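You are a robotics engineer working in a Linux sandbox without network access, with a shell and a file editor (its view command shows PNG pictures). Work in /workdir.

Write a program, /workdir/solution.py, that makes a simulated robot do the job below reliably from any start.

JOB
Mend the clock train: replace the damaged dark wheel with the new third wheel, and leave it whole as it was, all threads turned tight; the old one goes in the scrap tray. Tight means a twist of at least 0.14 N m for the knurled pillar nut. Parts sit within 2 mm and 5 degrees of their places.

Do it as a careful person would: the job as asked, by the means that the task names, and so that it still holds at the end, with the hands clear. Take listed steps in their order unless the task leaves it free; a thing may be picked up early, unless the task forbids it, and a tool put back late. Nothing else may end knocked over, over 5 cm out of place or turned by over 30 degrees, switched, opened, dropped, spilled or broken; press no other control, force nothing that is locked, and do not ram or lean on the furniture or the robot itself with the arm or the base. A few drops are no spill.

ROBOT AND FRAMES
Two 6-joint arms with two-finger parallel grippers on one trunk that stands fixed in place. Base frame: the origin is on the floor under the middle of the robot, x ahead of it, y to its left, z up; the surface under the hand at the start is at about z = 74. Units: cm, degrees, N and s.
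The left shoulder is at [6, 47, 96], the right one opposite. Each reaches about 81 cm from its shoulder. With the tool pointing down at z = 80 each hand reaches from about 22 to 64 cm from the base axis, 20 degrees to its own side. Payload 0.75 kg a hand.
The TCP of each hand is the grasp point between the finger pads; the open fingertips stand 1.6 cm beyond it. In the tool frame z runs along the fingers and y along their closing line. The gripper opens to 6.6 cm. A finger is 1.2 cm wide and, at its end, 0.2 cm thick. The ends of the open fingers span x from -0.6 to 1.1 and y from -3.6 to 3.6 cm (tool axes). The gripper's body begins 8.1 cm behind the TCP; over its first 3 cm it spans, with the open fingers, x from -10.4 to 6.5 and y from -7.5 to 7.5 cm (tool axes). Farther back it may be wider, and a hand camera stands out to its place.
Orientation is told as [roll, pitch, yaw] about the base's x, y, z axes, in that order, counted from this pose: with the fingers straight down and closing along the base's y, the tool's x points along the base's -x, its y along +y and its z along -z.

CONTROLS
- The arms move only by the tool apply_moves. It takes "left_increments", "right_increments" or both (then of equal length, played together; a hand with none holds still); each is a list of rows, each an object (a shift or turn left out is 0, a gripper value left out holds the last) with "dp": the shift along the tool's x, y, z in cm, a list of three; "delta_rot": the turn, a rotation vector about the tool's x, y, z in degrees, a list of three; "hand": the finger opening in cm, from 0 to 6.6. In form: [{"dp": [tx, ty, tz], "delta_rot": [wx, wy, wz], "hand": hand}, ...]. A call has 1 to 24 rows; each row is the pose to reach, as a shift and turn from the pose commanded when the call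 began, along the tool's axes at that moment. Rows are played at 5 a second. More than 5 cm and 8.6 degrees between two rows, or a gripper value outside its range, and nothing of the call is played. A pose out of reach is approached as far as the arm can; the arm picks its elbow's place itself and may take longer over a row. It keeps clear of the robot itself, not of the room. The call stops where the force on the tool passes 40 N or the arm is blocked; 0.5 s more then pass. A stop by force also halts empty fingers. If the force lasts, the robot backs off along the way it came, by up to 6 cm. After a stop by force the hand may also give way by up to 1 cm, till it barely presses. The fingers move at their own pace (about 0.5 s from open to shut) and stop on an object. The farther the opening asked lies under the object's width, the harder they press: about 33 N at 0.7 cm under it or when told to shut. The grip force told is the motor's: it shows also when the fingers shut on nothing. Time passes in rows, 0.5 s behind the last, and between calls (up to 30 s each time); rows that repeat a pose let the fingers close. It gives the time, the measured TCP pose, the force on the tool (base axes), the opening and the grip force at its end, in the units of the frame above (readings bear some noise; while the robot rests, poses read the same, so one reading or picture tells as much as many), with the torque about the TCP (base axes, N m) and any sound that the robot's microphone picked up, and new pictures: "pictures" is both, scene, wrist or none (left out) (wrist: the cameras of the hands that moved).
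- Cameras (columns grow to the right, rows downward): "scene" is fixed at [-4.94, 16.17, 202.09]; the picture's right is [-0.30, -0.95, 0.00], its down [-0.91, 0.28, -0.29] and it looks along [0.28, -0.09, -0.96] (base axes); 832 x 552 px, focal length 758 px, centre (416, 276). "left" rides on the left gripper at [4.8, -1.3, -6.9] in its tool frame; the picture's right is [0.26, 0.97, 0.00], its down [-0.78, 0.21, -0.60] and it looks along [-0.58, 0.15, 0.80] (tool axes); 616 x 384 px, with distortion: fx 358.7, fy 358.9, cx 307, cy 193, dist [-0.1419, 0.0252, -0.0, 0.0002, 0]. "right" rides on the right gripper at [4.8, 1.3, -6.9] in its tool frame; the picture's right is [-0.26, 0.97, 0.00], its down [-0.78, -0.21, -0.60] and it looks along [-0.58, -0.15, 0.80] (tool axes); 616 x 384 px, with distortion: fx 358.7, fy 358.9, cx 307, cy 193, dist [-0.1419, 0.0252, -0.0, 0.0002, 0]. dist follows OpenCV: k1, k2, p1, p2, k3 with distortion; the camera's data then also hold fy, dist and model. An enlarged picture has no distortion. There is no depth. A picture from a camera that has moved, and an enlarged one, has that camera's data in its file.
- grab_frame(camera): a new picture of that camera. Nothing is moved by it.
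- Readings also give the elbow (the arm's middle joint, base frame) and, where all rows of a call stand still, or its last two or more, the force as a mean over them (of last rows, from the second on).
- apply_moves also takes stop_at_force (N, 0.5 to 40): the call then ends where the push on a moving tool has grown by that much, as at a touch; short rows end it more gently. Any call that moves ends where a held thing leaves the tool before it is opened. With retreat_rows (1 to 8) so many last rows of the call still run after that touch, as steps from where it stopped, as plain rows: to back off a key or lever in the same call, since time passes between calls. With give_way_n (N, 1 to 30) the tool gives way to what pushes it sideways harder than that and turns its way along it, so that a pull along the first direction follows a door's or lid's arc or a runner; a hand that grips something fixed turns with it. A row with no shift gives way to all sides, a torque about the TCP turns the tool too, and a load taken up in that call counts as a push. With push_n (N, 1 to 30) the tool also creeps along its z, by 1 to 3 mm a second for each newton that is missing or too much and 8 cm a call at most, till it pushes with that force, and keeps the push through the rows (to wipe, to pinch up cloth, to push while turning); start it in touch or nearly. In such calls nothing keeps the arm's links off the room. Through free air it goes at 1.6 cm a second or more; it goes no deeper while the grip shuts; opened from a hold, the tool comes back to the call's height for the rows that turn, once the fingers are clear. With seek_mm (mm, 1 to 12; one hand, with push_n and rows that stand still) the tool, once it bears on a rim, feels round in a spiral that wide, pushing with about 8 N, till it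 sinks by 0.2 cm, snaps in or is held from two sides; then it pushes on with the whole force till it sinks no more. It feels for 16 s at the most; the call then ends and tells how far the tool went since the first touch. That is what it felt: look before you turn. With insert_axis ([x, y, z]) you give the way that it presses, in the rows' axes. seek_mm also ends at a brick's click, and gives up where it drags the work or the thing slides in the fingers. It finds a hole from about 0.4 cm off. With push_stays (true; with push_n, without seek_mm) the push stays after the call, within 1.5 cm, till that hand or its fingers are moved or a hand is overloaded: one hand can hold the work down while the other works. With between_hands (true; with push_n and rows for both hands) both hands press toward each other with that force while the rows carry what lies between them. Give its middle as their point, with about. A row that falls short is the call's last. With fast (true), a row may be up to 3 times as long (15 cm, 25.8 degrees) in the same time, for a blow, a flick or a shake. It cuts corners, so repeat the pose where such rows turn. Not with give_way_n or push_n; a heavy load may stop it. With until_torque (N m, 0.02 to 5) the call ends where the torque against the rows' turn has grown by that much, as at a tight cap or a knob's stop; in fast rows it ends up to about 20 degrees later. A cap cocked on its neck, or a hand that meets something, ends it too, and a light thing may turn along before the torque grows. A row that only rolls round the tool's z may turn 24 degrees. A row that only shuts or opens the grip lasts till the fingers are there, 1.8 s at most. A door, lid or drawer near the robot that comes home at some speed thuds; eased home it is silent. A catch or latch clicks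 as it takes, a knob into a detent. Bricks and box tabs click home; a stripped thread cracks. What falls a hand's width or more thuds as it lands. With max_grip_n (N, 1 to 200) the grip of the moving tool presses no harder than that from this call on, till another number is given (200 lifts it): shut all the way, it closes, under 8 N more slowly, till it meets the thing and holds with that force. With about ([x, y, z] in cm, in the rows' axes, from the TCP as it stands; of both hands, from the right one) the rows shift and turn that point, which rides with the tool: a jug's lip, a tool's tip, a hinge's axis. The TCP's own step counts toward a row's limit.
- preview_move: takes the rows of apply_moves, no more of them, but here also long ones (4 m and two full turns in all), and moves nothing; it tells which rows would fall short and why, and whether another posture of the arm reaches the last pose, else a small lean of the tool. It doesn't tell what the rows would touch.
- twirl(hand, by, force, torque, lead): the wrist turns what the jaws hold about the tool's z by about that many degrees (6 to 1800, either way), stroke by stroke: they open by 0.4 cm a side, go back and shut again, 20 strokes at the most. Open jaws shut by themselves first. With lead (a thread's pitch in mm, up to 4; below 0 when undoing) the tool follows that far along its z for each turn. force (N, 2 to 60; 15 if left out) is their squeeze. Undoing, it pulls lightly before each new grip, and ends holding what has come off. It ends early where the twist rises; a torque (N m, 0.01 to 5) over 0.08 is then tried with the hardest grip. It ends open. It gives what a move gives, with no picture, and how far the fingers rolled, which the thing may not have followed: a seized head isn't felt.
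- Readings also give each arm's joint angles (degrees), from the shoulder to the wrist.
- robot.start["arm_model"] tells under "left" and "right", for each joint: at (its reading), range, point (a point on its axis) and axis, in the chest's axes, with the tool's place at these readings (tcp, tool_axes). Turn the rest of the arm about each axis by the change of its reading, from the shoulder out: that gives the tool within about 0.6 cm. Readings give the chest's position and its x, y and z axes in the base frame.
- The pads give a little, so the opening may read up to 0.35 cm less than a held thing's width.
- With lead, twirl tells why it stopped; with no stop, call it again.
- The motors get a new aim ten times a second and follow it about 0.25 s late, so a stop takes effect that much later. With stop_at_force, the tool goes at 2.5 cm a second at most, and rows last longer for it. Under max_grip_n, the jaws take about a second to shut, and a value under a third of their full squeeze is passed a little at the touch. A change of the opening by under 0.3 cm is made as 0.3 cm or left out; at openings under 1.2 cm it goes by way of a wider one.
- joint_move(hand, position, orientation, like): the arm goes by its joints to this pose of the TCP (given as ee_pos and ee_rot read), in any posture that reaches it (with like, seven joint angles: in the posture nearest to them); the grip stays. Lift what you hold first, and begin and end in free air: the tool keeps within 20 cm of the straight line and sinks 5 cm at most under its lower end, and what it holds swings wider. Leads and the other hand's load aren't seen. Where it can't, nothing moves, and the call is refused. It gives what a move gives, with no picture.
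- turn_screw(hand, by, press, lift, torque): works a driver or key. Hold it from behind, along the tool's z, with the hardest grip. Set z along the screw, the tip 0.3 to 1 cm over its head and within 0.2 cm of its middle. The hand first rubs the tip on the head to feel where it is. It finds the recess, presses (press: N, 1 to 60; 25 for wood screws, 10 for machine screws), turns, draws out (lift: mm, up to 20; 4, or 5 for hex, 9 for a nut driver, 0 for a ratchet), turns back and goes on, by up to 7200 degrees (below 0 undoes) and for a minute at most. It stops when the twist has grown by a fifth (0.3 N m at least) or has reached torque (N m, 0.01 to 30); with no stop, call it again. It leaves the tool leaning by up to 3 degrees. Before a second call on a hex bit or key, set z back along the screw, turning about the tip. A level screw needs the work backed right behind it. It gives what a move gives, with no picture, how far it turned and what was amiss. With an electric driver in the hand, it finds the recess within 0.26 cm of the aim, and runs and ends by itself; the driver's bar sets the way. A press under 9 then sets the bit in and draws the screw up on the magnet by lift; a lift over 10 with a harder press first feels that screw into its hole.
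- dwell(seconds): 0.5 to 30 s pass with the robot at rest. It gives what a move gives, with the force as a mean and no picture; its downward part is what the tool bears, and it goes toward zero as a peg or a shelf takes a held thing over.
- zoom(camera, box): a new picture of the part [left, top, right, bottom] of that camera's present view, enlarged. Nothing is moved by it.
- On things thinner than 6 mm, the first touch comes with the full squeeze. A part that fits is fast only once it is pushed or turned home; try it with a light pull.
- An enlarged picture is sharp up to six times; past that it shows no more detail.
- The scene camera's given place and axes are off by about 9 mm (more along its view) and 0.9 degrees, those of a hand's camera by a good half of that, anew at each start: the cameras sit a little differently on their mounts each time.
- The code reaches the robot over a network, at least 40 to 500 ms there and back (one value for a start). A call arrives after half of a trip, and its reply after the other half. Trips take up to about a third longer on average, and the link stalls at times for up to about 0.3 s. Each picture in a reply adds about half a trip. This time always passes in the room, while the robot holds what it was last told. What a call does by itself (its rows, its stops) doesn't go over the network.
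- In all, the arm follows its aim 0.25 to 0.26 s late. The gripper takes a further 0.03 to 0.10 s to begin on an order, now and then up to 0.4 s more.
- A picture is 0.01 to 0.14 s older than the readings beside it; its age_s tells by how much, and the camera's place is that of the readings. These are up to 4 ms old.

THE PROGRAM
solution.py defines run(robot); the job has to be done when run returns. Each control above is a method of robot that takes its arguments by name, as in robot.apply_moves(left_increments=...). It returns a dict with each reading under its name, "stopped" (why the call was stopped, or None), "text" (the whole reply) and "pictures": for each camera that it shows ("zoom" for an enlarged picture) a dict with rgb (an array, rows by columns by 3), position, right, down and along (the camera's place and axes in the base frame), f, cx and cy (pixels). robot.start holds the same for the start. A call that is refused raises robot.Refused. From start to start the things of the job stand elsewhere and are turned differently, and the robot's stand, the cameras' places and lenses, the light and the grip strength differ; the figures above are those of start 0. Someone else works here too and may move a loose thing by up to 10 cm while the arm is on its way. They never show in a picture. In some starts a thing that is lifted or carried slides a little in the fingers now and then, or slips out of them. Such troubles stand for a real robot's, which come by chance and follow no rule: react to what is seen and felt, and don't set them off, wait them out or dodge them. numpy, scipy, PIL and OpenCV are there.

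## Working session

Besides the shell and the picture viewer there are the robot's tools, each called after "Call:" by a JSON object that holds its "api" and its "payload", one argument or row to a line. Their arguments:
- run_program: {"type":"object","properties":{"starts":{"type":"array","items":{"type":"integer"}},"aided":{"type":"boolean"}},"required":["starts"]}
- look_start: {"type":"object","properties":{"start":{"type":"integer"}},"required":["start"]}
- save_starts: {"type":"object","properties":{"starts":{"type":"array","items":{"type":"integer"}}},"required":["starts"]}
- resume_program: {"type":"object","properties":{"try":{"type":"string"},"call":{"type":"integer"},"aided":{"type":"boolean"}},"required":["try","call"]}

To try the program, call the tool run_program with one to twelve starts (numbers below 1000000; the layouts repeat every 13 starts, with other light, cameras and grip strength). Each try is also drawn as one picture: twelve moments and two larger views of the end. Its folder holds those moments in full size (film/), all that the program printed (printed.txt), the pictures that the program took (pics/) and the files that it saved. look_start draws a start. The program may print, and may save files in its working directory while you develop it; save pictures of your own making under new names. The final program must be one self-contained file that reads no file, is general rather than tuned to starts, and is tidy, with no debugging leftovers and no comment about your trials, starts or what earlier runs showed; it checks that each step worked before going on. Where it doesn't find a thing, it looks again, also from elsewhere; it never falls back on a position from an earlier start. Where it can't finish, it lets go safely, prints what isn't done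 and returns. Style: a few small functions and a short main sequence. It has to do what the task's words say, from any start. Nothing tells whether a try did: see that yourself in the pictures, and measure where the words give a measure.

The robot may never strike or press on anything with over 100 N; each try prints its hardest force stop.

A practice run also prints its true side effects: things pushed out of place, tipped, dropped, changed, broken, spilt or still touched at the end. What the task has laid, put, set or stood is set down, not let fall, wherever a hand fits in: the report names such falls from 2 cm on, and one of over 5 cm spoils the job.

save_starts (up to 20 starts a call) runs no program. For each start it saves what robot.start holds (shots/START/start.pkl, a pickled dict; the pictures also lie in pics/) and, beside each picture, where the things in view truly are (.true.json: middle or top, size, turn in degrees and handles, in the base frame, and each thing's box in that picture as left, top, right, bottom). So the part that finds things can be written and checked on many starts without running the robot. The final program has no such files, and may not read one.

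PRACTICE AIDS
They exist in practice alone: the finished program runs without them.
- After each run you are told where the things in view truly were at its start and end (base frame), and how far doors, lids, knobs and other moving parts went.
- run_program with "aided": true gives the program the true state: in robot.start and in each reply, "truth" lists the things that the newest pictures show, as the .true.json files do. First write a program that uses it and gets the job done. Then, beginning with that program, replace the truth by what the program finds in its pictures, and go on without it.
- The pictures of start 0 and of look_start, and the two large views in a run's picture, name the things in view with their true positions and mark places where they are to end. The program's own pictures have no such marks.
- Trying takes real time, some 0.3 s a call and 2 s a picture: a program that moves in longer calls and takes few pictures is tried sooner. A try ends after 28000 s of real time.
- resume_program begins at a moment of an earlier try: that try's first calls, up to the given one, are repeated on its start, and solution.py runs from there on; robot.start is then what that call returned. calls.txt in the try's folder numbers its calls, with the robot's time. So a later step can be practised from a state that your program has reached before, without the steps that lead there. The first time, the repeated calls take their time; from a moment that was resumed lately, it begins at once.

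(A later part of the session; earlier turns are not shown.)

```bash
cd /workdir && cat src/80_steps.py src/90_main.py
```

```text
# ---------------------------------------------------------------- taking and laying down

def approach(shop, hand, part, grasp):
    """Brings the open fingers over a part and looks; gives the grasp as it then is, or None to plan anew."""
    planned = part.pose @ grasp
    hover = shifted(planned, UP * HOVER)
    if part.fitted:
        shop.come_over(hand, part, hover, part.opening)
        shop.look(hand)
        return grasp
    back, gap = shifted(hover, hover[:3, 2] * [-1, -1, 0] * part.step_back), part.opening + 2.5
    shop.travel(hand, back if shop.relief(part).allows(hand, back, gap) else hover, gap)
    seen = shop.spot(hand.unhidden(shop.look(hand)), part, part.middle(part.pose), 4)
    part.pose = shop.search(part) if seen is None else seen
    grasp = min((spun(spin) @ grasp for spin in part.spins), key=lambda g: np.abs(difference(part.pose @ g, planned)).sum())
    miss = difference(part.pose @ grasp, planned)
    near = seen is not None and np.linalg.norm(miss[:3]) < 3 and np.linalg.norm(miss[3:]) < 20
    return grasp if near and shop.relief(part, -.25).workable(hand, part.pose @ grasp, part, HOVER) else None


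def close_on(hand, part, grasp):
    """Lowers the fingers round a part and shuts them; tells whether they have it."""
    goal = part.pose @ grasp
    hand.line(shifted(goal, UP * 2.5), speed=2, gap=part.opening)
    hand.line(goal, speed=1, free=False)
    hand.settle(goal, across=.12, height=.1, tries=3)
    if part.dig:
        hand.line(shifted(goal, -UP * part.dig), speed=.2, free=False)
    hand.grip(0)
    if abs(hand.gap - part.width + .07) > .25:
        hand.grip(part.opening)
        hand.line(shifted(goal, UP * HOVER))
        return False
    hand.seize(part, grasp)
    return True


def take(shop, hand, part, grasp):
    """Takes a part up from where it is; tells whether the hand has it."""
    grasp = approach(shop, hand, part, grasp)
    if grasp is None or not close_on(hand, part, grasp):
        return False
    if part.fitted and isinstance(part, Nut):
        unscrew(shop, hand, part)
    else:
        hand.line(shifted(hand.pose, UP * 1.5), speed=.5)
        shop.lift(hand, (part.lift if part.fitted else HOVER) - 1.5)
    part.fitted = False
    hand.gauge(shop.look(hand))
    return True


def sink(hand, goal, heights, push=3.):
    """Goes down toward a pose, height by height, till the tool bears on something; tells whether it did."""
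    hand.line(shifted(goal, UP * heights[0]), speed=1, free=False)
    unloaded = hand.force[2]
    for height in heights[1:]:
        hand.line(shifted(goal, UP * height), speed=.3, free=False)
        if hand.force[2] - unloaded > push:
            return True
    return False


def let_go(shop, hand, part, pose):
    part.pose, hand.part = pose, None
    hand.grip(part.opening)
    shop.lift(hand, HOVER)


def place_is_free(shop, view, part, pose):
    """Whether a view shows the tray, or bare mat, where a part is to lie."""
    place = part.middle(pose)
    if shop.tray.holds(place):
        return view.share(carry(shop.tray.pose, shop.tray.footprint), 'red') > .8
    return view.share(carry(spun(bearing(pose[:3, 0]), (*place[:2], TABLE)), part.footprint), 'mat') > .85


def lay(shop, hand, holds):
    """Sets the held part down on the mat, for one of the holds to take it again; without any, in the tray."""
    part = hand.part
    for last_try in (False, False, True):
        pose, grasp = last_move(shop, hand, holds)
        shop.travel(hand, shifted(pose @ grasp, UP * HOVER))
        if place_is_free(shop, hand.unhidden(shop.look(hand)), part, pose) or last_try:
            break
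        shop.review([shop.tray] + shop.loose_parts())
    sink(hand, pose @ grasp, np.r_[.7, .15:-.9:-.25])
    let_go(shop, hand, part, shop.grounded(part, pose, UP))


def bring(shop, part, next_holds):
    """Lays a part on the mat so that one of the next holds can take it; without any, in the tray."""
    for _ in range(5):
        hand, grasp = first_move(shop, part, (fitting_holds if part.fitted else all_holds)(shop, part), next_holds)
        if take(shop, hand, part, grasp):
            return lay(shop, hand, next_holds)
    raise Failed(f'the {part.name} could not be picked up')


def fetch(shop, part):
    """Takes a loose part in a hold in which it can be fitted, if need be after laying it elsewhere; gives the hand."""
    holds = fitting_holds(shop, part)
    for _ in range(7):
        options = (option for spare in SPARES[1:] for option in grasps(shop.relief(part, spare), part, part.pose, holds, part.spins))
        hold, grasp = next(options, (None, None))
        if hold is None:
            bring(shop, part, holds)
        elif take(shop, hold[1], part, grasp):
            return hold[1]
    raise Failed(f'the {part.name} could not be picked up')


# ---------------------------------------------------------------- fitting

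PECKS = [(0, 0), (0, 0), (.12, 0), (-.12, 0), (0, .12), (0, -.12), (.22, .1), (-.22, -.1), (.22, -.1), (-.22, .1)]


def line_up(shop, hand, seat, across):
    """Brings the held part just over a seat, after a last look; gives the tool's pose with the part on it."""
    part = hand.part
    hand.line(shifted(seat, UP * (part.entry + .7)) @ inverse(hand.hold), speed=1.5)
    hand.gauge(shop.look(hand))
    goal = seat @ inverse(hand.hold)
    hand.settle(shifted(goal, UP * (part.entry + .45)), hand.hold[:3, 3], across, height=.2, twist=part.twist)
    return goal


def peck(shop, hand, seat):
    """Sinks the held part toward a seat; gives how high over the seat it comes to bear."""
    sink(hand, line_up(shop, hand, seat, .05), np.arange(hand.part.entry + .2, -.25, -.22), 4)
    return (hand.pose @ hand.hold - seat)[2, 3]


def find_holes(shop, hand, seat):
    """Lowers the held wheel or bridge, here and there, till it goes in; tells whether it did.

    The camera tells little of how far off the part is. The first touch beside the hole makes up for that.
    """
    part = hand.part
    ways = np.array([heading(yaw_of(hand.pose) + quarter) for quarter in (0, 90)])
    for count, offset in enumerate(PECKS):
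        rise = peck(shop, hand, shifted(seat, offset @ ways))
        if rise < .3:
            return True
        if count == 0 and abs(rise - part.entry) < .35:
            sight_line = hand.pose[:3, :3] @ (hand.hold - hand.mount)[:3, 3]
            seat = shifted(seat, sight_line * (rise - part.entry) / sight_line[2])
        hand.line(shifted(hand.pose, UP * (part.entry + .5 - rise)), speed=.5, free=False)
    return False


def find_stud(shop, hand, seat):
    """Feels the held nut onto its stud; tells whether it seems to sit there. The arm yields outward as it presses."""
    nut, inward = hand.part, unit((hand.chain.shoulder - seat[:3, 3]) * [1, 1, 0])
    goal = line_up(shop, hand, shifted(seat, .15 * inward), .08)
    hand.line(shifted(goal, UP * (nut.entry + .1)), speed=.3, free=False)
    hand.play([hand.aim] * 2, push_n=5, seek_mm=4, insert_axis=(-hand.reading[2, :3]).tolist())
    miss = (hand.pose @ hand.hold - seat)[:3, 3]
    return np.linalg.norm(miss[:2]) < .55 and -.35 < miss[2] < nut.entry


def insert(shop, hand):
    """Lowers the held part till it is in its hole or on its studs, and keeps hold of it; tells whether it went in."""
    part = hand.part
    goal = next(seat_poses(shop.relief(part, -.25), hand, part, hand.hold), (None, None))[1]
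    if goal is None:
        return False
    seat, aside = goal @ hand.hold, part.sidestep * shop.movement.pose[:3, 0]
    shop.come_over(hand, part, shifted(goal, aside + UP * part.lift))
    hand.gauge(shop.look(hand))
    hand.line(shifted(seat, aside + UP * (part.entry + 1.2)) @ inverse(hand.hold), speed=1.5)
    if (find_stud if isinstance(part, Nut) else find_holes)(shop, hand, seat):
        return True
    shop.lift(hand, part.lift - (hand.pose @ hand.hold - seat)[2, 3])
    return False


def fit(shop, part):
    """Fetches a loose part and puts it in its place; a nut is turned tight."""
    for _ in range(3):
        hand = fetch(shop, part)
        if insert(shop, hand) and (not isinstance(part, Nut) or screw_on(shop, hand, part)):
            let_go(shop, hand, part, part.seat)
            part.fitted = True
            return
        lay(shop, hand, fitting_holds(shop, part))
    raise Failed(f'the {part.name} does not go into its place')


# ---------------------------------------------------------------- threads

class Wrench:
    """A hand that turns a nut on its stud, stroke by stroke. rise is how high the nut stands over its seat."""
    PITCH, THREAD_TURNS, EASY_GRIP = .1, 6, 1.7

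    def __init__(self, shop, hand, nut, rise):
        self.hand, self.nut, self.rise, self.turns = hand, nut, rise, 0
        self.lean = min(nut.leans, key=lambda lean: abs(lean - angle(hand.pose[:3, 2], -UP)))
        self.ends = sweep(shop.relief(nut), hand, nut, self.lean)
        hand.part = None

    @property
    def spin(self):
        return self.ends[0] + (yaw_of(inverse(self.nut.seat) @ self.hand.pose) - self.ends[0] + 15) % 360 - 15

    def pose(self, spin, rise):
        return shifted(self.nut.seat @ self.nut.grasp(spin, self.lean), UP * rise)

    def height(self):
        """How far the pads stand over where they hold a seated nut."""
        return carry(self.hand.pose - self.pose(0, 0), FINGERTIP)[2]

    def swing(self, spin, gap, first_rise, last_rise, pace=None, **options):
        """Sets the fingers to a gap and swings to a spin, from one height to another; tells whether it got there."""
        hand, count = self.hand, int(abs(spin - self.spin) / (pace or (17 if self.lean else 23))) + 2
        path = [hand.joints]
        for station in np.linspace((self.spin, first_rise), (spin, last_rise), count)[1:]:
            path.append(hand.joints_for(self.pose(*station), path[-1]))
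            if path[-1] is None:
                raise Failed(f'the {self.nut.name} is out of reach')
        aims = hand.aims_along(path, 1.5)
        return hand.play([hand.aim] + aims + aims[-1:], gap, fast=True, **options)

    def go_back(self, spin):
        """Swings the open fingers to a spin, and learns from where they come to rest."""
        hand, goal = self.hand, self.pose(spin, self.rise)
        self.swing(spin, self.nut.opening, self.rise, self.rise)
        hand.lag += .5 * np.clip(hand.joints_for(goal, hand.joints) - hand.joints, -.6, .6)
        hand.settle(goal, across=.2, height=.2, twist=3, tries=2)

    def stroke(self, spin, gap=0, press=0., **options):
        """Grips the nut and turns it to a spin, following its thread; tells whether it got there."""
        start, rise = self.spin, self.rise - press
        done = self.swing(spin, gap, rise, rise + (spin - start) / 360 * self.PITCH, **options)
        if abs(self.hand.gap - self.nut.width) > .4:
            raise Lost(f'the {self.nut.name} is not between the fingers')
        self.hand.feel(FINGERTIP, self.nut.seat[:3, 3] + UP * (self.rise + self.nut.half_height))
        self.turns += abs(self.spin - start) / 360
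        self.rise = np.clip(self.rise + (self.spin - start) / 360 * self.PITCH, 0, self.nut.landing)
        return done

    def comes_off(self):
        """Pulls at the gripped nut. If that lifts it off its stud, it is in the hand from then on."""
        hand, nut, start, height = self.hand, self.nut, self.hand.pose, self.height()
        for pull in (.8, 1.4, 2):
            hand.line(shifted(start, UP * pull), speed=.7, free=False)
            if self.height() - height > .5:
                nut.pose = shifted(nut.seat, UP * (nut.landing + self.height() - height))
                hand.seize(nut, nut.grasp(self.spin, self.lean))
                return True
            if hand.force[2] < -9:
                break
        hand.line(start, free=False)
        return False

    def run_down(self):
        """Turns the nut down with an easy grip till it meets the bridge."""
        for _ in range(int(9 * 360 / np.ptp(self.ends))):
            self.go_back(self.ends[1])
            free = self.stroke(self.ends[0], self.EASY_GRIP, until_torque=.1)
            if self.turns > self.THREAD_TURNS + (1.5 if free else -.5):
                return

    def tighten(self, twist):
        """Turns on slowly with the full grip; tells whether the twist came up so far before the pads slipped."""
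        self.go_back(min(self.spin + 40, self.ends[1]))
        return not self.stroke(self.spin - 40, pace=2.5, until_torque=twist)


def unscrew(shop, hand, nut):
    """Undoes the gripped nut till a pull lifts it off its stud, and keeps hold of it."""
    wrench = Wrench(shop, hand, nut, 0)
    hand.feel(FINGERTIP, nut.middle(nut.seat))
    if wrench.ends[1] - wrench.spin > 120:
        wrench.stroke(wrench.spin + 80)
    while wrench.turns < 12:
        wrench.stroke(wrench.ends[1])
        if wrench.turns > wrench.THREAD_TURNS - .1 and wrench.comes_off():
            return
        wrench.go_back(wrench.ends[0])
    raise Failed(f'the {nut.name} does not come off')


def screw_on(shop, hand, nut):
    """Turns the nut, which rests on its stud, down and tight. If its thread does not take, it stays in the hand."""
    wrench = Wrench(shop, hand, nut, nut.landing)
    press = nut.landing - wrench.height() + .2
    wrench.stroke(min(wrench.spin + 30, wrench.ends[1]), press=press)
    wrench.stroke(wrench.ends[0], press=press)
    if wrench.comes_off():
        return False
    for twist in [np.clip(.009 * hand.squeeze, .17, .24)] + [.15] * 4:
        wrench.run_down()
        if wrench.tighten(twist):
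            return True
    print(f'The {nut.name} is turned as far as the pads hold, but its twist is not confirmed.')
    return True


# ---------------------------------------------------------------- the job

def list_parts(shop):
    """The nuts, the bridge, the escape wheel and the damaged wheel in the order in which they come out; the new wheel."""
    movement = shop.movement
    shop.parts = [Nut(f'{end} pillar nut', x, movement, (x, 0, NUT_SEAT)) for end, x in zip(('first', 'second'), PILLARS)]
    shop.parts += [Bridge('train bridge', 'bridge', movement, (0, 0, BRIDGE_SEAT)), Wheel('escape wheel', 'escape', movement),
                   Wheel('damaged wheel', 'third', movement, 'dark'), Wheel('new wheel', 'third', movement)]
    new = shop.parts[-1]
    new.fitted, new.pose = False, None
    new.pose = shop.search(new)
    return shop.parts


def take_out(shop, part):
    bring(shop, part, fitting_holds(shop, part))


def scrap(shop, part):
    """Lays a part in the tray and looks whether it is there."""
    for _ in range(3):
        bring(shop, part, [])
        shop.review([shop.tray, part])
        if shop.tray.holds(part.middle(part.pose)):
            return
    raise Failed(f'the {part.name} does not stay in the tray')


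def back_off(shop):
    """Opens the hand that is at work, and lifts it clear."""
    hand = shop.busy
    hand.part = None
    hand.grip(max(hand.gap + 1, 2) if hand.gap < 3 else hand.gap)
    hand.line(shop.raised(hand, hand.pose, 86), speed=1.5, free=False)


def persist(shop, step, part):
    """Does a step; where the part slips away, finds it again and begins anew."""
    for _ in range(3):
        try:
            return step(shop, part)
        except Lost as trouble:
            print(f'Trying again: {trouble}.')
            back_off(shop)
            part.fitted = False
            try:
                part.pose = shop.search(part)
            except Failed:
                part.fitted, part.pose = True, part.seat
    raise Failed(f'the {part.name} keeps slipping away')


def leave_off(shop):
    """Lays down what is held, and takes the hand out of the way."""
    hand = shop.busy
    if hand and hand.part:
        hand.line(shop.raised(hand, hand.pose, 86), speed=1.5, free=False)
        lay(shop, hand, all_holds(shop, hand.part))
    elif hand:
        back_off(shop)
    shop.park()


def run(robot):
    shop, undone = Workshop(robot), ['find the parts and mend the train']
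    try:
        shop.survey()
        first_nut, second_nut, bridge, escape, damaged, new = list_parts(shop)
        steps = [(take_out, part) for part in (first_nut, second_nut, bridge, escape)] + [(scrap, damaged)]
        steps += [(fit, part) for part in (new, escape, bridge, second_nut, first_nut)]
        undone = [f'{step.__name__.replace("_", " ")} the {part.name}' for step, part in steps]
        for step, part in steps:
            persist(shop, step, part)
            undone.pop(0)
        shop.park()
    except (Failed, robot.Refused) as trouble:
        print(f'Stopped: {trouble}. Not done: {", ".join(undone) or "park the hand"}.')
        with contextlib.suppress(Failed, robot.Refused):
            leave_off(shop)
```

```bash
cd /workdir && cat src/40_hand.py src/50_bench.py
```

```text
# ---------------------------------------------------------------- the arms

MOVING_JOINTS = [0, 1, 3, 4, 5, 6]
TRUNK_FRONT, TRUNK_TOP = 17.3, 86.


class Chain:
    """An arm's kinematics, from the model that the robot gives."""

    def __init__(self, start, side):
        model = start['arm_model'][side]
        chest = frame(np.array(start['chest axes']).T, start['chest position'])
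        self.at, self.limits = (np.array(model[key], float)[MOVING_JOINTS] for key in ('at', 'range'))
        self.points = carry(chest, model['point'])[MOVING_JOINTS]
        self.axes = np.array([unit(chest[:3, :3] @ model['axis'][j]) for j in MOVING_JOINTS])
        self.tool = chest @ frame(Rotation.from_matrix(np.array(model['tool_axes']).T).as_matrix(), model['tcp'])
        self.shoulder = self.points[1]
        self.arm_length = sum(np.linalg.norm(self.points[b] - self.points[a]) for a, b in ((1, 2), (2, 4)))
        self.hand_length = np.linalg.norm(self.tool[:3, 3] - self.points[4])

    def forward(self, joints):
        """The tool's pose, and its change (as nudged takes it) for a degree of each joint."""
        pose, points, axes = np.eye(4), [], []
        for point, axis, rotation in zip(self.points, self.axes, turn(self.axes * (joints - self.at)[:, None])):
            points.append(carry(pose, point))
            axes.append(pose[:3, :3] @ axis)
            pose = pose @ frame(rotation, point - rotation @ point)
        pose = pose @ self.tool
        return pose, np.c_[np.radians(np.cross(axes, pose[:3, 3] - points)), axes].T

    def slack(self, pose):
        """How much farther the arm could stretch toward the wrist's place."""
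        wrist = pose[..., :3, 3] - self.hand_length * pose[..., :3, 2]
        return self.arm_length - np.linalg.norm(wrist - self.shoulder, axis=-1)

    def usual_joints(self, goal):
        """A first guess of the joint angles for a pose."""
        outward = bearing(goal[:3, 3] - self.hand_length * goal[:3, 2] - self.shoulder)
        sense = np.sign(self.axes[0, 2])
        return np.array([sense * outward, 25, 60, 0, 85, wrap(sense * (outward - yaw_of(goal)))])

    def solve(self, goal, joints):
        """Joint angles near the given ones that reach the goal, or None."""
        if self.slack(goal) < .02:
            return None
        joints = np.array(joints, float)
        for _ in range(25):
            pose, slopes = self.forward(joints)
            miss = difference(goal, pose)
            if np.abs(miss).max() < 1e-3:
                joints[5] = wrap(joints[5])
                inside = np.all((joints > self.limits[:, 0] + 3) & (joints < self.limits[:, 1] - 3))
                return joints if inside else None
            step = np.linalg.solve(slopes.T @ slopes + 1e-7 * np.eye(6), slopes.T @ miss)
            joints += step * min(1, 25 / np.abs(step).max())
            joints[2] = max(joints[2], 3)
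        return None


class Hand:
    """One arm with its gripper and camera.

    The readings are off, so their error is learnt from pictures of the movement: joint offsets, a shift
    of the base, and a rest that holds only near the last picture. The joints stick, so each is aimed beyond
    its goal by the lag that it has shown in that direction.
    """
    ERROR_SPREAD = np.r_[1.5, 1.5, 1.5, 3, 3, 3, 1.8, 1.8, .5, .07, .07, .07, .25, .25, .25]

    def __init__(self, robot, side):
        self.robot, self.side = robot, side
        self.chain = Chain(robot.start, side)
        self.error, self.error_doubt = np.zeros(15), np.diag(self.ERROR_SPREAD ** 2)
        self.lag = np.array([[-.29, -1.8, -.85, -.1, -.08, -.25], [.29, -.45, -.15, .1, .08, .25]])
        self.take(robot.start)
        self.aim = None
        self.last_sight = self.reading
        self.mount = inverse(self.reading) @ View(robot.start['pictures'][side]).pose
        self.gains = np.ones(3)
        self.home = tool_pose(self.chain.shoulder + (38, 0, 13), 0, 0)
        self.part, self.hold = None, None

    def take(self, reply):
        value = {key[len(self.side) + 1:]: item for key, item in reply.items() if key.startswith(self.side + '_')}
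        self.reply = reply
        self.reading = frame(Rotation.from_euler('xyz', value['ee_rot'], degrees=True).as_matrix() @ TOOL_DOWN,
                             value['ee_pos'])
        self.gap, self.squeeze = value['finger_gap'], value['grasp_force']
        self.force, self.torque = np.array(value['wrist_force']), np.array(value['ft_torque'])
        joints = np.array(value['joint angles'])[MOVING_JOINTS]
        finer = self.chain.solve(self.reading, joints)
        self.joints = joints if finer is None or np.abs(finer - joints).max() > 1 else finer

    def error_map(self, joints):
        return np.c_[self.chain.forward(joints)[1], np.eye(6)[:, :3], np.eye(6)]

    @property
    def pose(self):
        """Where the tool truly is."""
        return nudged(self.reading, self.error_map(self.joints) @ self.error)

    def pose_at(self, joints):
        return nudged(self.chain.forward(joints)[0], self.error_map(joints) @ self.error)

    def clear_of_trunk(self, joints, gap):
        points = carry(self.chain.forward(joints)[0], np.vstack([finger_points(round(gap, 1)), GRIPPER_BODY]))
        return not np.any((points[:, 0] < TRUNK_FRONT) & (points[:, 2] < TRUNK_TOP))

    def lowest_points(self):
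        """Points on the fingers and their load, in the tool's frame."""
        return np.vstack([finger_points(round(self.gap, 1))] + ([self.load.points] if self.part else []))

    @property
    def load(self):
        """The shape of the part that is held, in the tool's frame."""
        return self.part.shape(carry(inverse(self.hold), self.mount[:3, 3])).moved(self.hold)

    def joints_for(self, goal, near=None):
        """The joint readings at which the tool is truly at the goal, or None."""
        joints = self.chain.usual_joints(goal) if near is None else near
        for _ in range(3 if near is None else 2):
            if joints is not None:
                joints = self.chain.solve(nudged(goal, -self.error_map(joints) @ self.error), joints)
        return joints

    def doubt_here(self):
        """Lets the local part of the error fade with the way gone since the last picture."""
        gone = difference(self.reading, self.last_sight)
        keep = np.r_[np.ones(9), np.full(6, .9 * np.exp(-np.linalg.norm(gone / [8, 8, 8, 30, 30, 30])))]
        self.error = self.error * keep
        self.error_doubt = self.error_doubt * np.outer(keep, keep) + np.diag((1 - keep ** 2) * self.ERROR_SPREAD ** 2)
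        self.last_sight = self.reading
        slopes = self.error_map(self.joints)
        return slopes @ self.error_doubt @ slopes.T

    def learn(self, change, doubt):
        """Takes in that the tool was seen at nudged(self.pose, change)."""
        slopes = self.error_map(self.joints)
        gain = self.error_doubt @ slopes.T @ np.linalg.inv(slopes @ self.error_doubt @ slopes.T + doubt)
        self.error = self.error + gain @ change
        self.error_doubt = self.error_doubt - gain @ slopes @ self.error_doubt

    def jump(self, pose):
        """Goes to a pose as read, which makes the commanded pose known."""
        angles = Rotation.from_matrix(pose[:3, :3] @ TOOL_DOWN).as_euler('xyz', degrees=True)
        like = np.insert(self.joints, 2, 0).tolist()
        self.take(self.robot.joint_move(hand=self.side, position=pose[:3, 3].tolist(), orientation=angles.tolist(),
                                        like=like))
        self.aim = self.chain.solve(pose, self.joints)

    def stay(self):
        """Makes the commanded pose known again, as one that leaves the joints where they are."""
        self.jump(self.chain.forward(self.joints + self.lag.mean(0))[0])

    def play(self, aims, gap=None, fast=False, **options):
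        """Commands a row for each set of joint angles, more where the step is long; tells whether all were played."""
        rows, start = [], self.aim
        for aim in aims:
            count = self.rows_between(start, aim, *((13, 25.4) if fast else (4.6, 8.2)))
            rows += list(np.linspace(start, aim, count + 1)[1:])
            start = aim
        for first in range(0, len(rows), 24):
            back = inverse(self.chain.forward(self.aim)[0])
            steps = [back @ self.chain.forward(row)[0] for row in rows[first:first + 24]]
            increments = [{'dp': step[:3, 3].tolist(), 'delta_rot': turn_of(step[:3, :3]).tolist(),
                           **({} if gap is None else {'hand': float(gap)})} for step in steps]
            self.take(self.robot.apply_moves(**{self.side + '_increments': increments}, fast=fast, **options))
            self.aim, stopped = rows[first:first + 24][-1], self.reply['stopped']
            if stopped or 'push_n' in options:
                self.stay()
            if self.part and gap is None and self.gap < self.part.width - .4:
                raise Lost(f'the {self.part.name} slipped out of the fingers')
            if stopped:
                return False
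        return True

    def rows_between(self, start, end, shift, swing):
        """How many rows it takes from one set of joint angles to another, by at most so much a row."""
        poses = [self.chain.forward(q)[0] for q in np.linspace(start, end, int(np.abs(end - start).max() / 30) + 2)]
        steps = np.array([difference(b, a) for a, b in zip(poses, poses[1:])])
        size = max(np.linalg.norm(steps[:, :3], axis=1).max() / shift, np.linalg.norm(steps[:, 3:], axis=1).max() / swing)
        return max(1, int(np.ceil(size * len(steps) * (1 if len(steps) == 1 and size <= 1 else 1.06))))

    def aim_at(self, joints, before):
        """What to command to get from one set of joint angles to another."""
        return joints + self.lag.mean(0) + np.clip((joints - before) / .03, -1, 1) * (self.lag[1] - self.lag[0]) / 2

    def note_lag(self, before, ways):
        """Learns from the joints that were to move in free air, each up (1) or down (-1)."""
        for j in np.flatnonzero(ways):
            edge = int(ways[j] > 0)
            change = self.aim[j] - self.joints[j] - self.lag[edge, j]
            if (self.joints[j] - before[j]) * ways[j] > .1 or change * ways[j] > 0 or j > 2:
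                self.lag[edge, j] += .35 * np.clip(change, -.6, .6)
                self.lag[1 - edge, j] += (.35 if j > 2 else .15) * np.clip(change, -.6, .6)

    def aims_along(self, path, least=0.):
        """What to command for a path of joint angles; a joint that moves by less than least in all is left slack."""
        return [self.aim_at(b, np.where(np.ptp(path, axis=0) > least, a, b)) for a, b in zip(path, path[1:])]

    def follow(self, path, speed=4., free=True, **options):
        """Goes through a list of joint angles, by speed cm a row."""
        rows = [self.joints]
        for joints in path:
            count = self.rows_between(rows[-1], joints, speed, min(7.5, 4 * speed))
            rows += list(np.linspace(rows[-1], joints, count + 1)[1:])
        aims = self.aims_along(rows)
        done = self.play(aims + aims[-1:], **options)
        if free and (not done or np.abs(self.joints - path[-1]).max() > 5):
            self.stay()
            raise Failed(f'the {self.side} arm was held up on its way')
        if free:
            last_leg = path[-1] - ([rows[0]] + list(path))[-2]
            self.note_lag(rows[0], np.sign(last_leg) * (np.abs(last_leg) > .3))
        return done

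    def straight(self, start, goal, joints):
        """The joint angles along the straight way between two true poses, or None."""
        way, path = difference(goal, start), [joints]
        count = int(max(np.linalg.norm(way[:3]) / 3, np.linalg.norm(way[3:]) / 8)) + 1
        for share in np.arange(1, count + 1) / count:
            path.append(self.joints_for(nudged(start, way * share), path[-1]))
            if path[-1] is None:
                return None
        return path[1:]

    def line(self, goal, **options):
        """Goes straight to a true pose."""
        path = self.straight(self.pose, goal, self.joints)
        if path is None:
            raise Failed(f'a place is out of the {self.side} arm\'s reach')
        return self.follow(path, **options)

    def slopes_at(self, point):
        """How a point of the tool shifts, and how the tool turns, for a degree of each joint."""
        pose, slopes = self.chain.forward(self.joints)
        slopes[:3] += np.radians(np.cross(slopes[3:].T, pose[:3, :3] @ point)).T
        return slopes

    def settle(self, goal, point=FINGERTIP, across=.07, height=.12, twist=1.5, tries=5):
        """Brings a point of the tool to its place in the goal pose; the wrist takes up what the arm cannot."""
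        target = carry(goal, point)
        for _ in range(tries):
            pose = self.pose
            miss = np.r_[target - carry(pose, point), difference(goal, pose)[3:]]
            if np.linalg.norm(miss[:2]) < across and abs(miss[2]) < height and np.linalg.norm(miss[3:]) < twist:
                return True
            step = self.best_step(self.slopes_at(point), miss, np.r_[across / 3, across / 3, height, [twist / 2] * 3])
            before = self.joints
            if not self.play([self.aim_at(before + step, before)]):
                return False
            self.note_lag(before, np.sign(step))
        return False

    @staticmethod
    def best_step(slopes, miss, tolerance):
        """The joint step that best cancels a miss, leaving out the joints that would have too little to do."""
        least, used = np.array([.15, .15, .25, 0, 0, .3]), np.ones(6, bool)
        while True:
            step = np.zeros(6)
            step[used] = np.linalg.lstsq(slopes[:, used] / tolerance[:, None], miss / tolerance, rcond=None)[0]
            idle = used & (np.abs(step) < least)
            if not idle.any():
                return step
            used[np.argmax(np.where(idle, 1 - np.abs(step) / (least + 1e-9), -1))] = False

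    def grip(self, gap):
        self.play([self.aim] * 2, gap)

    def seize(self, part, grasp):
        """Notes that the fingers have shut on a part, which they were to take with a grasp."""
        slide = difference(inverse(self.pose) @ part.pose, inverse(grasp)) * [1, 0, 1, 0, 1, 0]
        self.part, self.hold = part, nudged(inverse(grasp), slide)

    def picture(self):
        view = View(self.robot.grab_frame(camera=self.side)['pictures'][self.side], self.gains)
        view.pose = self.pose @ self.mount
        return view

    def unhidden(self, view):
        """A picture of this hand less what the fingers and their load hide."""
        shape = fingers_shape(self.gap) + self.load if self.part else fingers_shape(self.gap)
        return view.without(shape.moved(self.pose))

    def find_mount(self, latest):
        """Finds how the camera sits, from the open fingers in its first and its latest picture."""
        views = [View(self.robot.start['pictures'][self.side], self.gains), latest]
        shape, given = fingers_shape(self.gap), self.mount
        trials = []
        for depth in np.arange(-1.5, 1.6, .3):
            points = carry(inverse(shifted(given, given[:3, 2] * depth)), shape.points)
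            for view in views:
                slide, score = best_slide(view, shape, view.pixels(points), 64, 3)
                trials.append((score, given[:3, 2] * depth - given[:3, :2] @ slide / view.f * points[0, 2]))
        terms = [(view, shape, lambda x: carry(inverse(nudged(given, x)), shape.points)) for view in views]
        fits = [Fit(terms, [.6] * 3 + [.35] * 3, np.r_[shift, 0, 0, 0], (16, 10, 5, 3, 3))
                for _, shift in sorted(trials, key=lambda trial: -trial[0])[:4]]
        best = max(fits, key=lambda fit: fit.support)
        if best.support > .6:
            self.mount = nudged(given, best.x)
        return best.support > .6

    def sight(self, view, shape):
        """Corrects the tool's place, and the view's, from a picture of a shape that stands in the room."""
        spread = np.sqrt(np.diag(self.doubt_here())) + [.08, .08, .08, .3, .3, .3]
        pose, seen = self.pose, self.unhidden(view)
        terms = [(seen, shape, lambda x: carry(inverse(nudged(pose, x) @ self.mount), shape.points))]
        fits = [Fit(terms, spread, reaches=(8, 5, 3, 3))]
        lost = spread[3:].max() > 1.5
        if lost or fits[0].support < .5:
            for yaw in (-7, -3.5, 0, 3.5, 7) if lost else (0,):
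                turned = swung(pose, shape.points.mean(0), UP * yaw)
                pixels = seen.pixels(terms[0][2](difference(turned, pose)))
                slide, _ = best_slide(seen, shape, pixels, 130 if lost else 40, 4)
                camera = turned @ self.mount
                swing = camera[:3, :2] @ np.degrees([slide[1], -slide[0]]) / view.f
                start = difference(swung(turned, camera[:3, 3], swing), pose)
                fits.append(Fit(terms, spread + [.2, .2, .2, .7, .7, .7], start, (20, 12, 8, 5, 3, 3)))
        fit = max(fits, key=lambda each: each.merit)
        if fit.support < (.55 if lost else .4) or fit.count < (120 if lost else 20):
            return False
        self.learn(fit.x, fit.doubt + np.diag([.01, .01, .01, .03, .03, .03]) ** 2)
        view.pose = self.pose @ self.mount
        return True

    def gauge(self, view):
        """Measures how the held part sits between the pads; tells whether it was seen well enough."""
        seen = self.part.seen_in(self, view, self.pose @ self.hold)
        if seen is not None:
            self.hold = inverse(self.pose) @ seen
        return seen is not None

    def feel(self, point, place):
        """Corrects the tool's place from the fingers having shut on something fixed, midway between them."""
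        self.doubt_here()
        across = np.r_[self.pose[:3, 1], 0, 0, 0]
        miss = (place - carry(self.pose, point)) @ across[:3]
        self.learn(miss * across, 1e3 * (np.eye(6) - np.outer(across, across)) + .06 ** 2 * np.eye(6))


# ---------------------------------------------------------------- the things and the table

class Thing:
    """Something on the table: it has a shape, the rests in which it may lie, and a pose once it is found."""
    rests, pose, half_height, wobble, feet, least_edges = (np.eye(4),), None, 0, (1, 1, 8), np.zeros((1, 3)), 50

    def guesses(self, place):
        """The ways in which it may lie at a place."""
        return [spun(azimuth, (*place[:2], TABLE)) @ rest for rest in self.rests for azimuth in self.azimuths]

    def middle(self, pose):
        return carry(pose, UP * self.half_height)

    @property
    def bulk(self):
        """The room that it takes up."""
        return self.shape(UP * 50).moved(self.pose)


class Movement(Thing):
    name, azimuths = 'movement', range(0, 180, 8)

    def __init__(self):
        self.fitted = {'third', 'escape', 'bridge', *PILLARS}

    def shape(self, eye):
        return movement_shape(self.fitted)


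class Tray(Thing):
    name, azimuths, floor = 'scrap tray', range(0, 180, 15), .4
    footprint = lattice((-4.5, -5.5, floor), (4.5, 5.5, floor))

    def shape(self, eye):
        return Shape([('red', slab(5.5, 6.5, .4, 0, 2.4))])

    def holds(self, place):
        return np.all(np.abs(carry(inverse(self.pose), place)[:2]) < (5, 6))

    @property
    def bulk(self):
        walls = [slab(.3, 6.5, .1, 0, 2.4) + (side * 5.2, 0, 0) for side in (-1, 1)]
        walls += [slab(5.5, .3, .1, 0, 2.4) + (0, side * 6.2, 0) for side in (-1, 1)]
        return Shape([('red', solid) for solid in walls + [slab(5.5, 6.5, .4, 0, self.floor)]]).moved(self.pose)


class Part(Thing):
    """A part of the movement, with the ways to hold it. A grasp is the tool's pose in the part's frame.

    Held at one of its leans, the part can be fitted; the other holds only serve to move it. It meets its hole
    or stud at the height entry over its seat, and is clear of all at the height lift. The fingers dig so much
    deeper than the grasp, if nothing is in their way.
    """
    spins = seat_spins = range(0, 360, 15)
    other_holds, twist, sidestep, dig, step_back = (), 1.5, 0, 0, 5

    def __init__(self, name, key, movement, place):
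        self.name, self.key = name, key
        self.pose = self.seat = movement.pose @ frame(position=place)
        self.fitted = True

    def grasp(self, spin, lean, height=None):
        point = self.pad_point(lean)
        corner = np.array([.5, FINGERTIP[2] - point[2], 0]) @ heading(90 - abs(lean))
        return tool_pose(UP * (height or self.lowest_hold + corner), spin, lean, point)

    def pad_point(self, lean):
        return FINGERTIP

    def blindness(self, poses):
        """How badly the camera would make the part out over its seat, from each of the tool poses."""
        return 0

    def seen_in(self, hand, view, pose):
        """Its pose, which is about the given one, as the camera of the hand that holds it shows it; or None."""
        view = view.without(fingers_shape(hand.gap).moved(hand.pose))
        return between_pads(view, self.shape, pose, hand.pose, (0, -10, 10))


class Nut(Part):
    """It drops over its stud to the height landing, where the thread begins."""
    shape = staticmethod(nut_shape)
    width, opening, lowest_hold, half_height, least_edges = 2.16, 3.3, .3, .7, 20
    entry, landing, lift, leans, azimuths = STUD_TOP - NUT_SEAT, .6, 3., (0, 15, 23, 30, 37), (0,)
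    footprint = circle(1.7, 0)

    def seen_in(self, hand, view, pose):
        """Only its top shows well, which tells the line of sight but neither the distance nor a tilt."""
        colour, middle = view.colour(carry(pose, circle(.68, 1.4))), carry(pose, UP * 1.4)
        top = Shape([(colour, circle(1, 1.4)), ('no ' + colour, circle(.32, 1.4))]).moved(pose)
        slide, score = best_slide(view, top, view.project(top.points), 25, 1)
        eye = view.pose[:3, 3]
        seen = eye + unit(view.ray(view.project(middle) + slide)) * np.linalg.norm(middle - eye)
        return shifted(pose, seen - middle) if score > .2 else None


class Bridge(Part):
    shape = staticmethod(bridge_shape)
    width, opening, lowest_hold, half_height = 2., 3.4, .05, .2
    entry, lift, leans, azimuths = STUD_TOP - BRIDGE_SEAT, 4.5, (0, 12, 24), range(0, 360, 6)
    spins, seat_spins, twist, dig = (0, 180), (0,), .5, .4
    footprint = np.vstack([lattice((-9.7, -1, 0), (9.7, 1, 0)), lattice((-1, -1.8, 0), (1, 1.8, 0))])

    def seen_in(self, hand, view, pose):
        """Its edges are lost against the brass behind it, but its jewels always show between the fingers."""
        return between_pads(view, jewels_shape, pose, hand.pose, (0, -4, 4, -8, 8, -13, 13, -18, 18))


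class Wheel(Part):
    width, opening, half_height, wobble, sidestep, step_back, least_edges = .6, 1.6, 3.3, (10, 10, 10), .2, 0, 62
    entry, lift, leans, azimuths = PLATE_TOP - WHEEL_SEAT, 8., (27, 34, 20), range(0, 360, 10)
    other_holds = [(lean, None) for lean in (-27, -45, -60, 45, 60)] + [(-88, 1.5), (88, 1.5)]
    footprint = np.vstack([lattice((-3, -.8, 0), (3, .8, 0)), lattice((-1, -2.5, 0), (1.8, 2.5, 0))])

    def __init__(self, name, key, movement, material='brass'):
        super().__init__(name, key, movement, (ARBORS[key], 0, WHEEL_SEAT))
        radius, low, high = DISCS[key]
        self.material, self.lowest_hold = material, high + .5
        self.feet = np.vstack([circle(.15, 0), cylinder(radius, low, high), UP * 6.6])
        self.rests = [self.lying(tilt, height) for tilt, height in (
            (np.degrees(np.arctan2(low, radius - .15)), .13), (np.degrees(np.arctan2(6.6 - high, -radius)), None),
            (30, .1), (45, .1))]

    @staticmethod
    def lying(tilt, height):
        """The wheel tipped over by so much, with its middle over the origin; on its top pivot without a height."""
        axis = turn([0, tilt, 0])[:, 2]
        return frame(turn([0, tilt, 0]), (-3.3 * axis[0], 0, -6.6 * axis[2] if height is None else height))

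    def shape(self, eye):
        return wheel_shape(self.key, self.material, eye)

    def pad_point(self, lean):
        """The more the arbor crosses the pads, the farther back it has to lie."""
        return FINGERTIP - UP * max(abs(lean) - 34, 0) / 100

    def blindness(self, poses):
        """Seen along the train, it has brass behind it."""
        return 1.5 * (poses[:, :3, 1] @ self.seat[:3, 1]) ** 4


class Bench:
    """The table as the scene camera shows it, in square cells: the mat, and how high the leaflets may stand."""
    CELL, CORNER, SIZE = .25, np.array([0, -70]), (380, 560)

    def __init__(self, view, movement):
        self.places = np.dstack(np.mgrid[:self.SIZE[0], :self.SIZE[1]]) * self.CELL + self.CORNER
        pixels = view.project(np.dstack([self.places, np.full(self.SIZE, TABLE)]))
        colours, seen = sample(view.rgb, pixels), sample(view.valid, pixels)
        mat, paper = (likeness(colours, name) * seen > .5 for name in ('mat', 'paper'))
        offsets, away = self.places - movement[:2, 3], movement[:2, 1] * np.sign(movement[:2, 1] @ movement[:2, 3])
        self.mat = self.closed(mat, 3)
        self.leaflets = self.slopes(self.closed(paper & (offsets @ away > 6), 5), offsets)

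    @staticmethod
    def closed(mask, size):
        return cv2.morphologyEx(mask.astype(np.uint8), cv2.MORPH_CLOSE, np.ones((size, size), np.uint8))

    def slopes(self, paper, offsets):
        """Each large sheet of paper is taken for a leaflet that rises steeply from its edge nearest the movement."""
        heights = np.zeros(self.SIZE)
        for contour in cv2.findContours(paper, cv2.RETR_EXTERNAL, cv2.CHAIN_APPROX_SIMPLE)[0]:
            if cv2.contourArea(contour) * self.CELL ** 2 > 150:
                inside = self.closed(cv2.fillPoly(np.zeros_like(paper), [contour], 1), 41) > 0
                nearest = offsets[inside][np.linalg.norm(offsets[inside], axis=1).argmin()]
                heights[inside] = np.clip(2.9 * (offsets[inside] - nearest) @ unit(nearest), 1, 28)
        return heights

    def cells(self, points):
        return np.clip((points[..., :2] - self.CORNER) / self.CELL + .5, 0, np.array(self.SIZE) - 1).astype(int)

    def read(self, layer, points):
        cells = self.cells(points)
        return layer[cells[..., 0], cells[..., 1]]

    def widened(self, layer, by):
        return cv2.dilate(layer, np.ones((2 * round(by / self.CELL) + 1,) * 2, np.uint8))


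class Relief:
    """The bench with the known shapes on it, as the gripper has to keep clear of it, with so much to spare.

    room is how far the free mat reaches round each cell. The fingers keep over the known heights, and the
    gripper's body over the rough ones, which allow for clutter wherever there is no mat.
    """
    CLUTTER = 3.

    def __init__(self, bench, shapes, spare):
        self.bench, self.spare, tops = bench, spare, np.zeros(bench.SIZE, np.float32)
        solids = [corners for shape in shapes for _, corners in shape.solids]
        for corners in sorted(solids, key=lambda corners: corners[:, 2].max()):
            paint(tops, bench.cells(corners)[:, ::-1], 0, corners[:, 2].max() - TABLE)
        self.room = cv2.distanceTransform(bench.mat * (tops == 0), cv2.DIST_L2, 5) * bench.CELL
        tops = np.maximum(tops, bench.leaflets)
        tops[bench.places[..., 0] < TRUNK_FRONT - 1] = TRUNK_TOP - TABLE
        self.known = bench.widened(tops, .25 + spare)
        self.rough = bench.widened(np.maximum(tops, self.CLUTTER * (self.room == 0)), 1 + spare)

    def height_over(self, layer, points):
        return np.min(points[..., 2] - self.bench.read(layer, points), -1) - TABLE

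    def clears(self, poses, gap, margin=-.1):
        """Whether the gripper keeps over what is under it, at a pose or at each of several."""
        fingers = self.height_over(self.known, carry(poses, finger_points(round(gap, 1))))
        return np.minimum(fingers, self.height_over(self.rough, carry(poses, GRIPPER_BODY)) - .9 - self.spare) > margin

    def allows(self, hand, pose, gap, margin=-.1, bend=17):
        """Whether a hand can take a pose with its elbow and wrist bent, and clear of the things and the robot."""
        joints = hand.joints_for(pose) if self.clears(pose, gap, margin) else None
        return joints is not None and joints[2] > bend + 4 * self.spare and joints[4] > 12 and hand.clear_of_trunk(joints, gap)

    def workable(self, hand, pose, part, rise):
        """Whether a hand can come down on a part from so high."""
        return self.allows(hand, pose, part.opening) and self.allows(hand, shifted(pose, UP * rise), part.opening, bend=14)

    def passable(self, hand, start, end):
        """Whether the way between two sets of joint angles leads through free air."""
        points = np.vstack([hand.lowest_points(), GRIPPER_BODY])
        return all(self.height_over(self.rough, carry(hand.pose_at(joints), points)) > 1.2
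                   and hand.clear_of_trunk(joints, hand.gap) for joints in np.linspace(start, end, 25)[1:-1])
```

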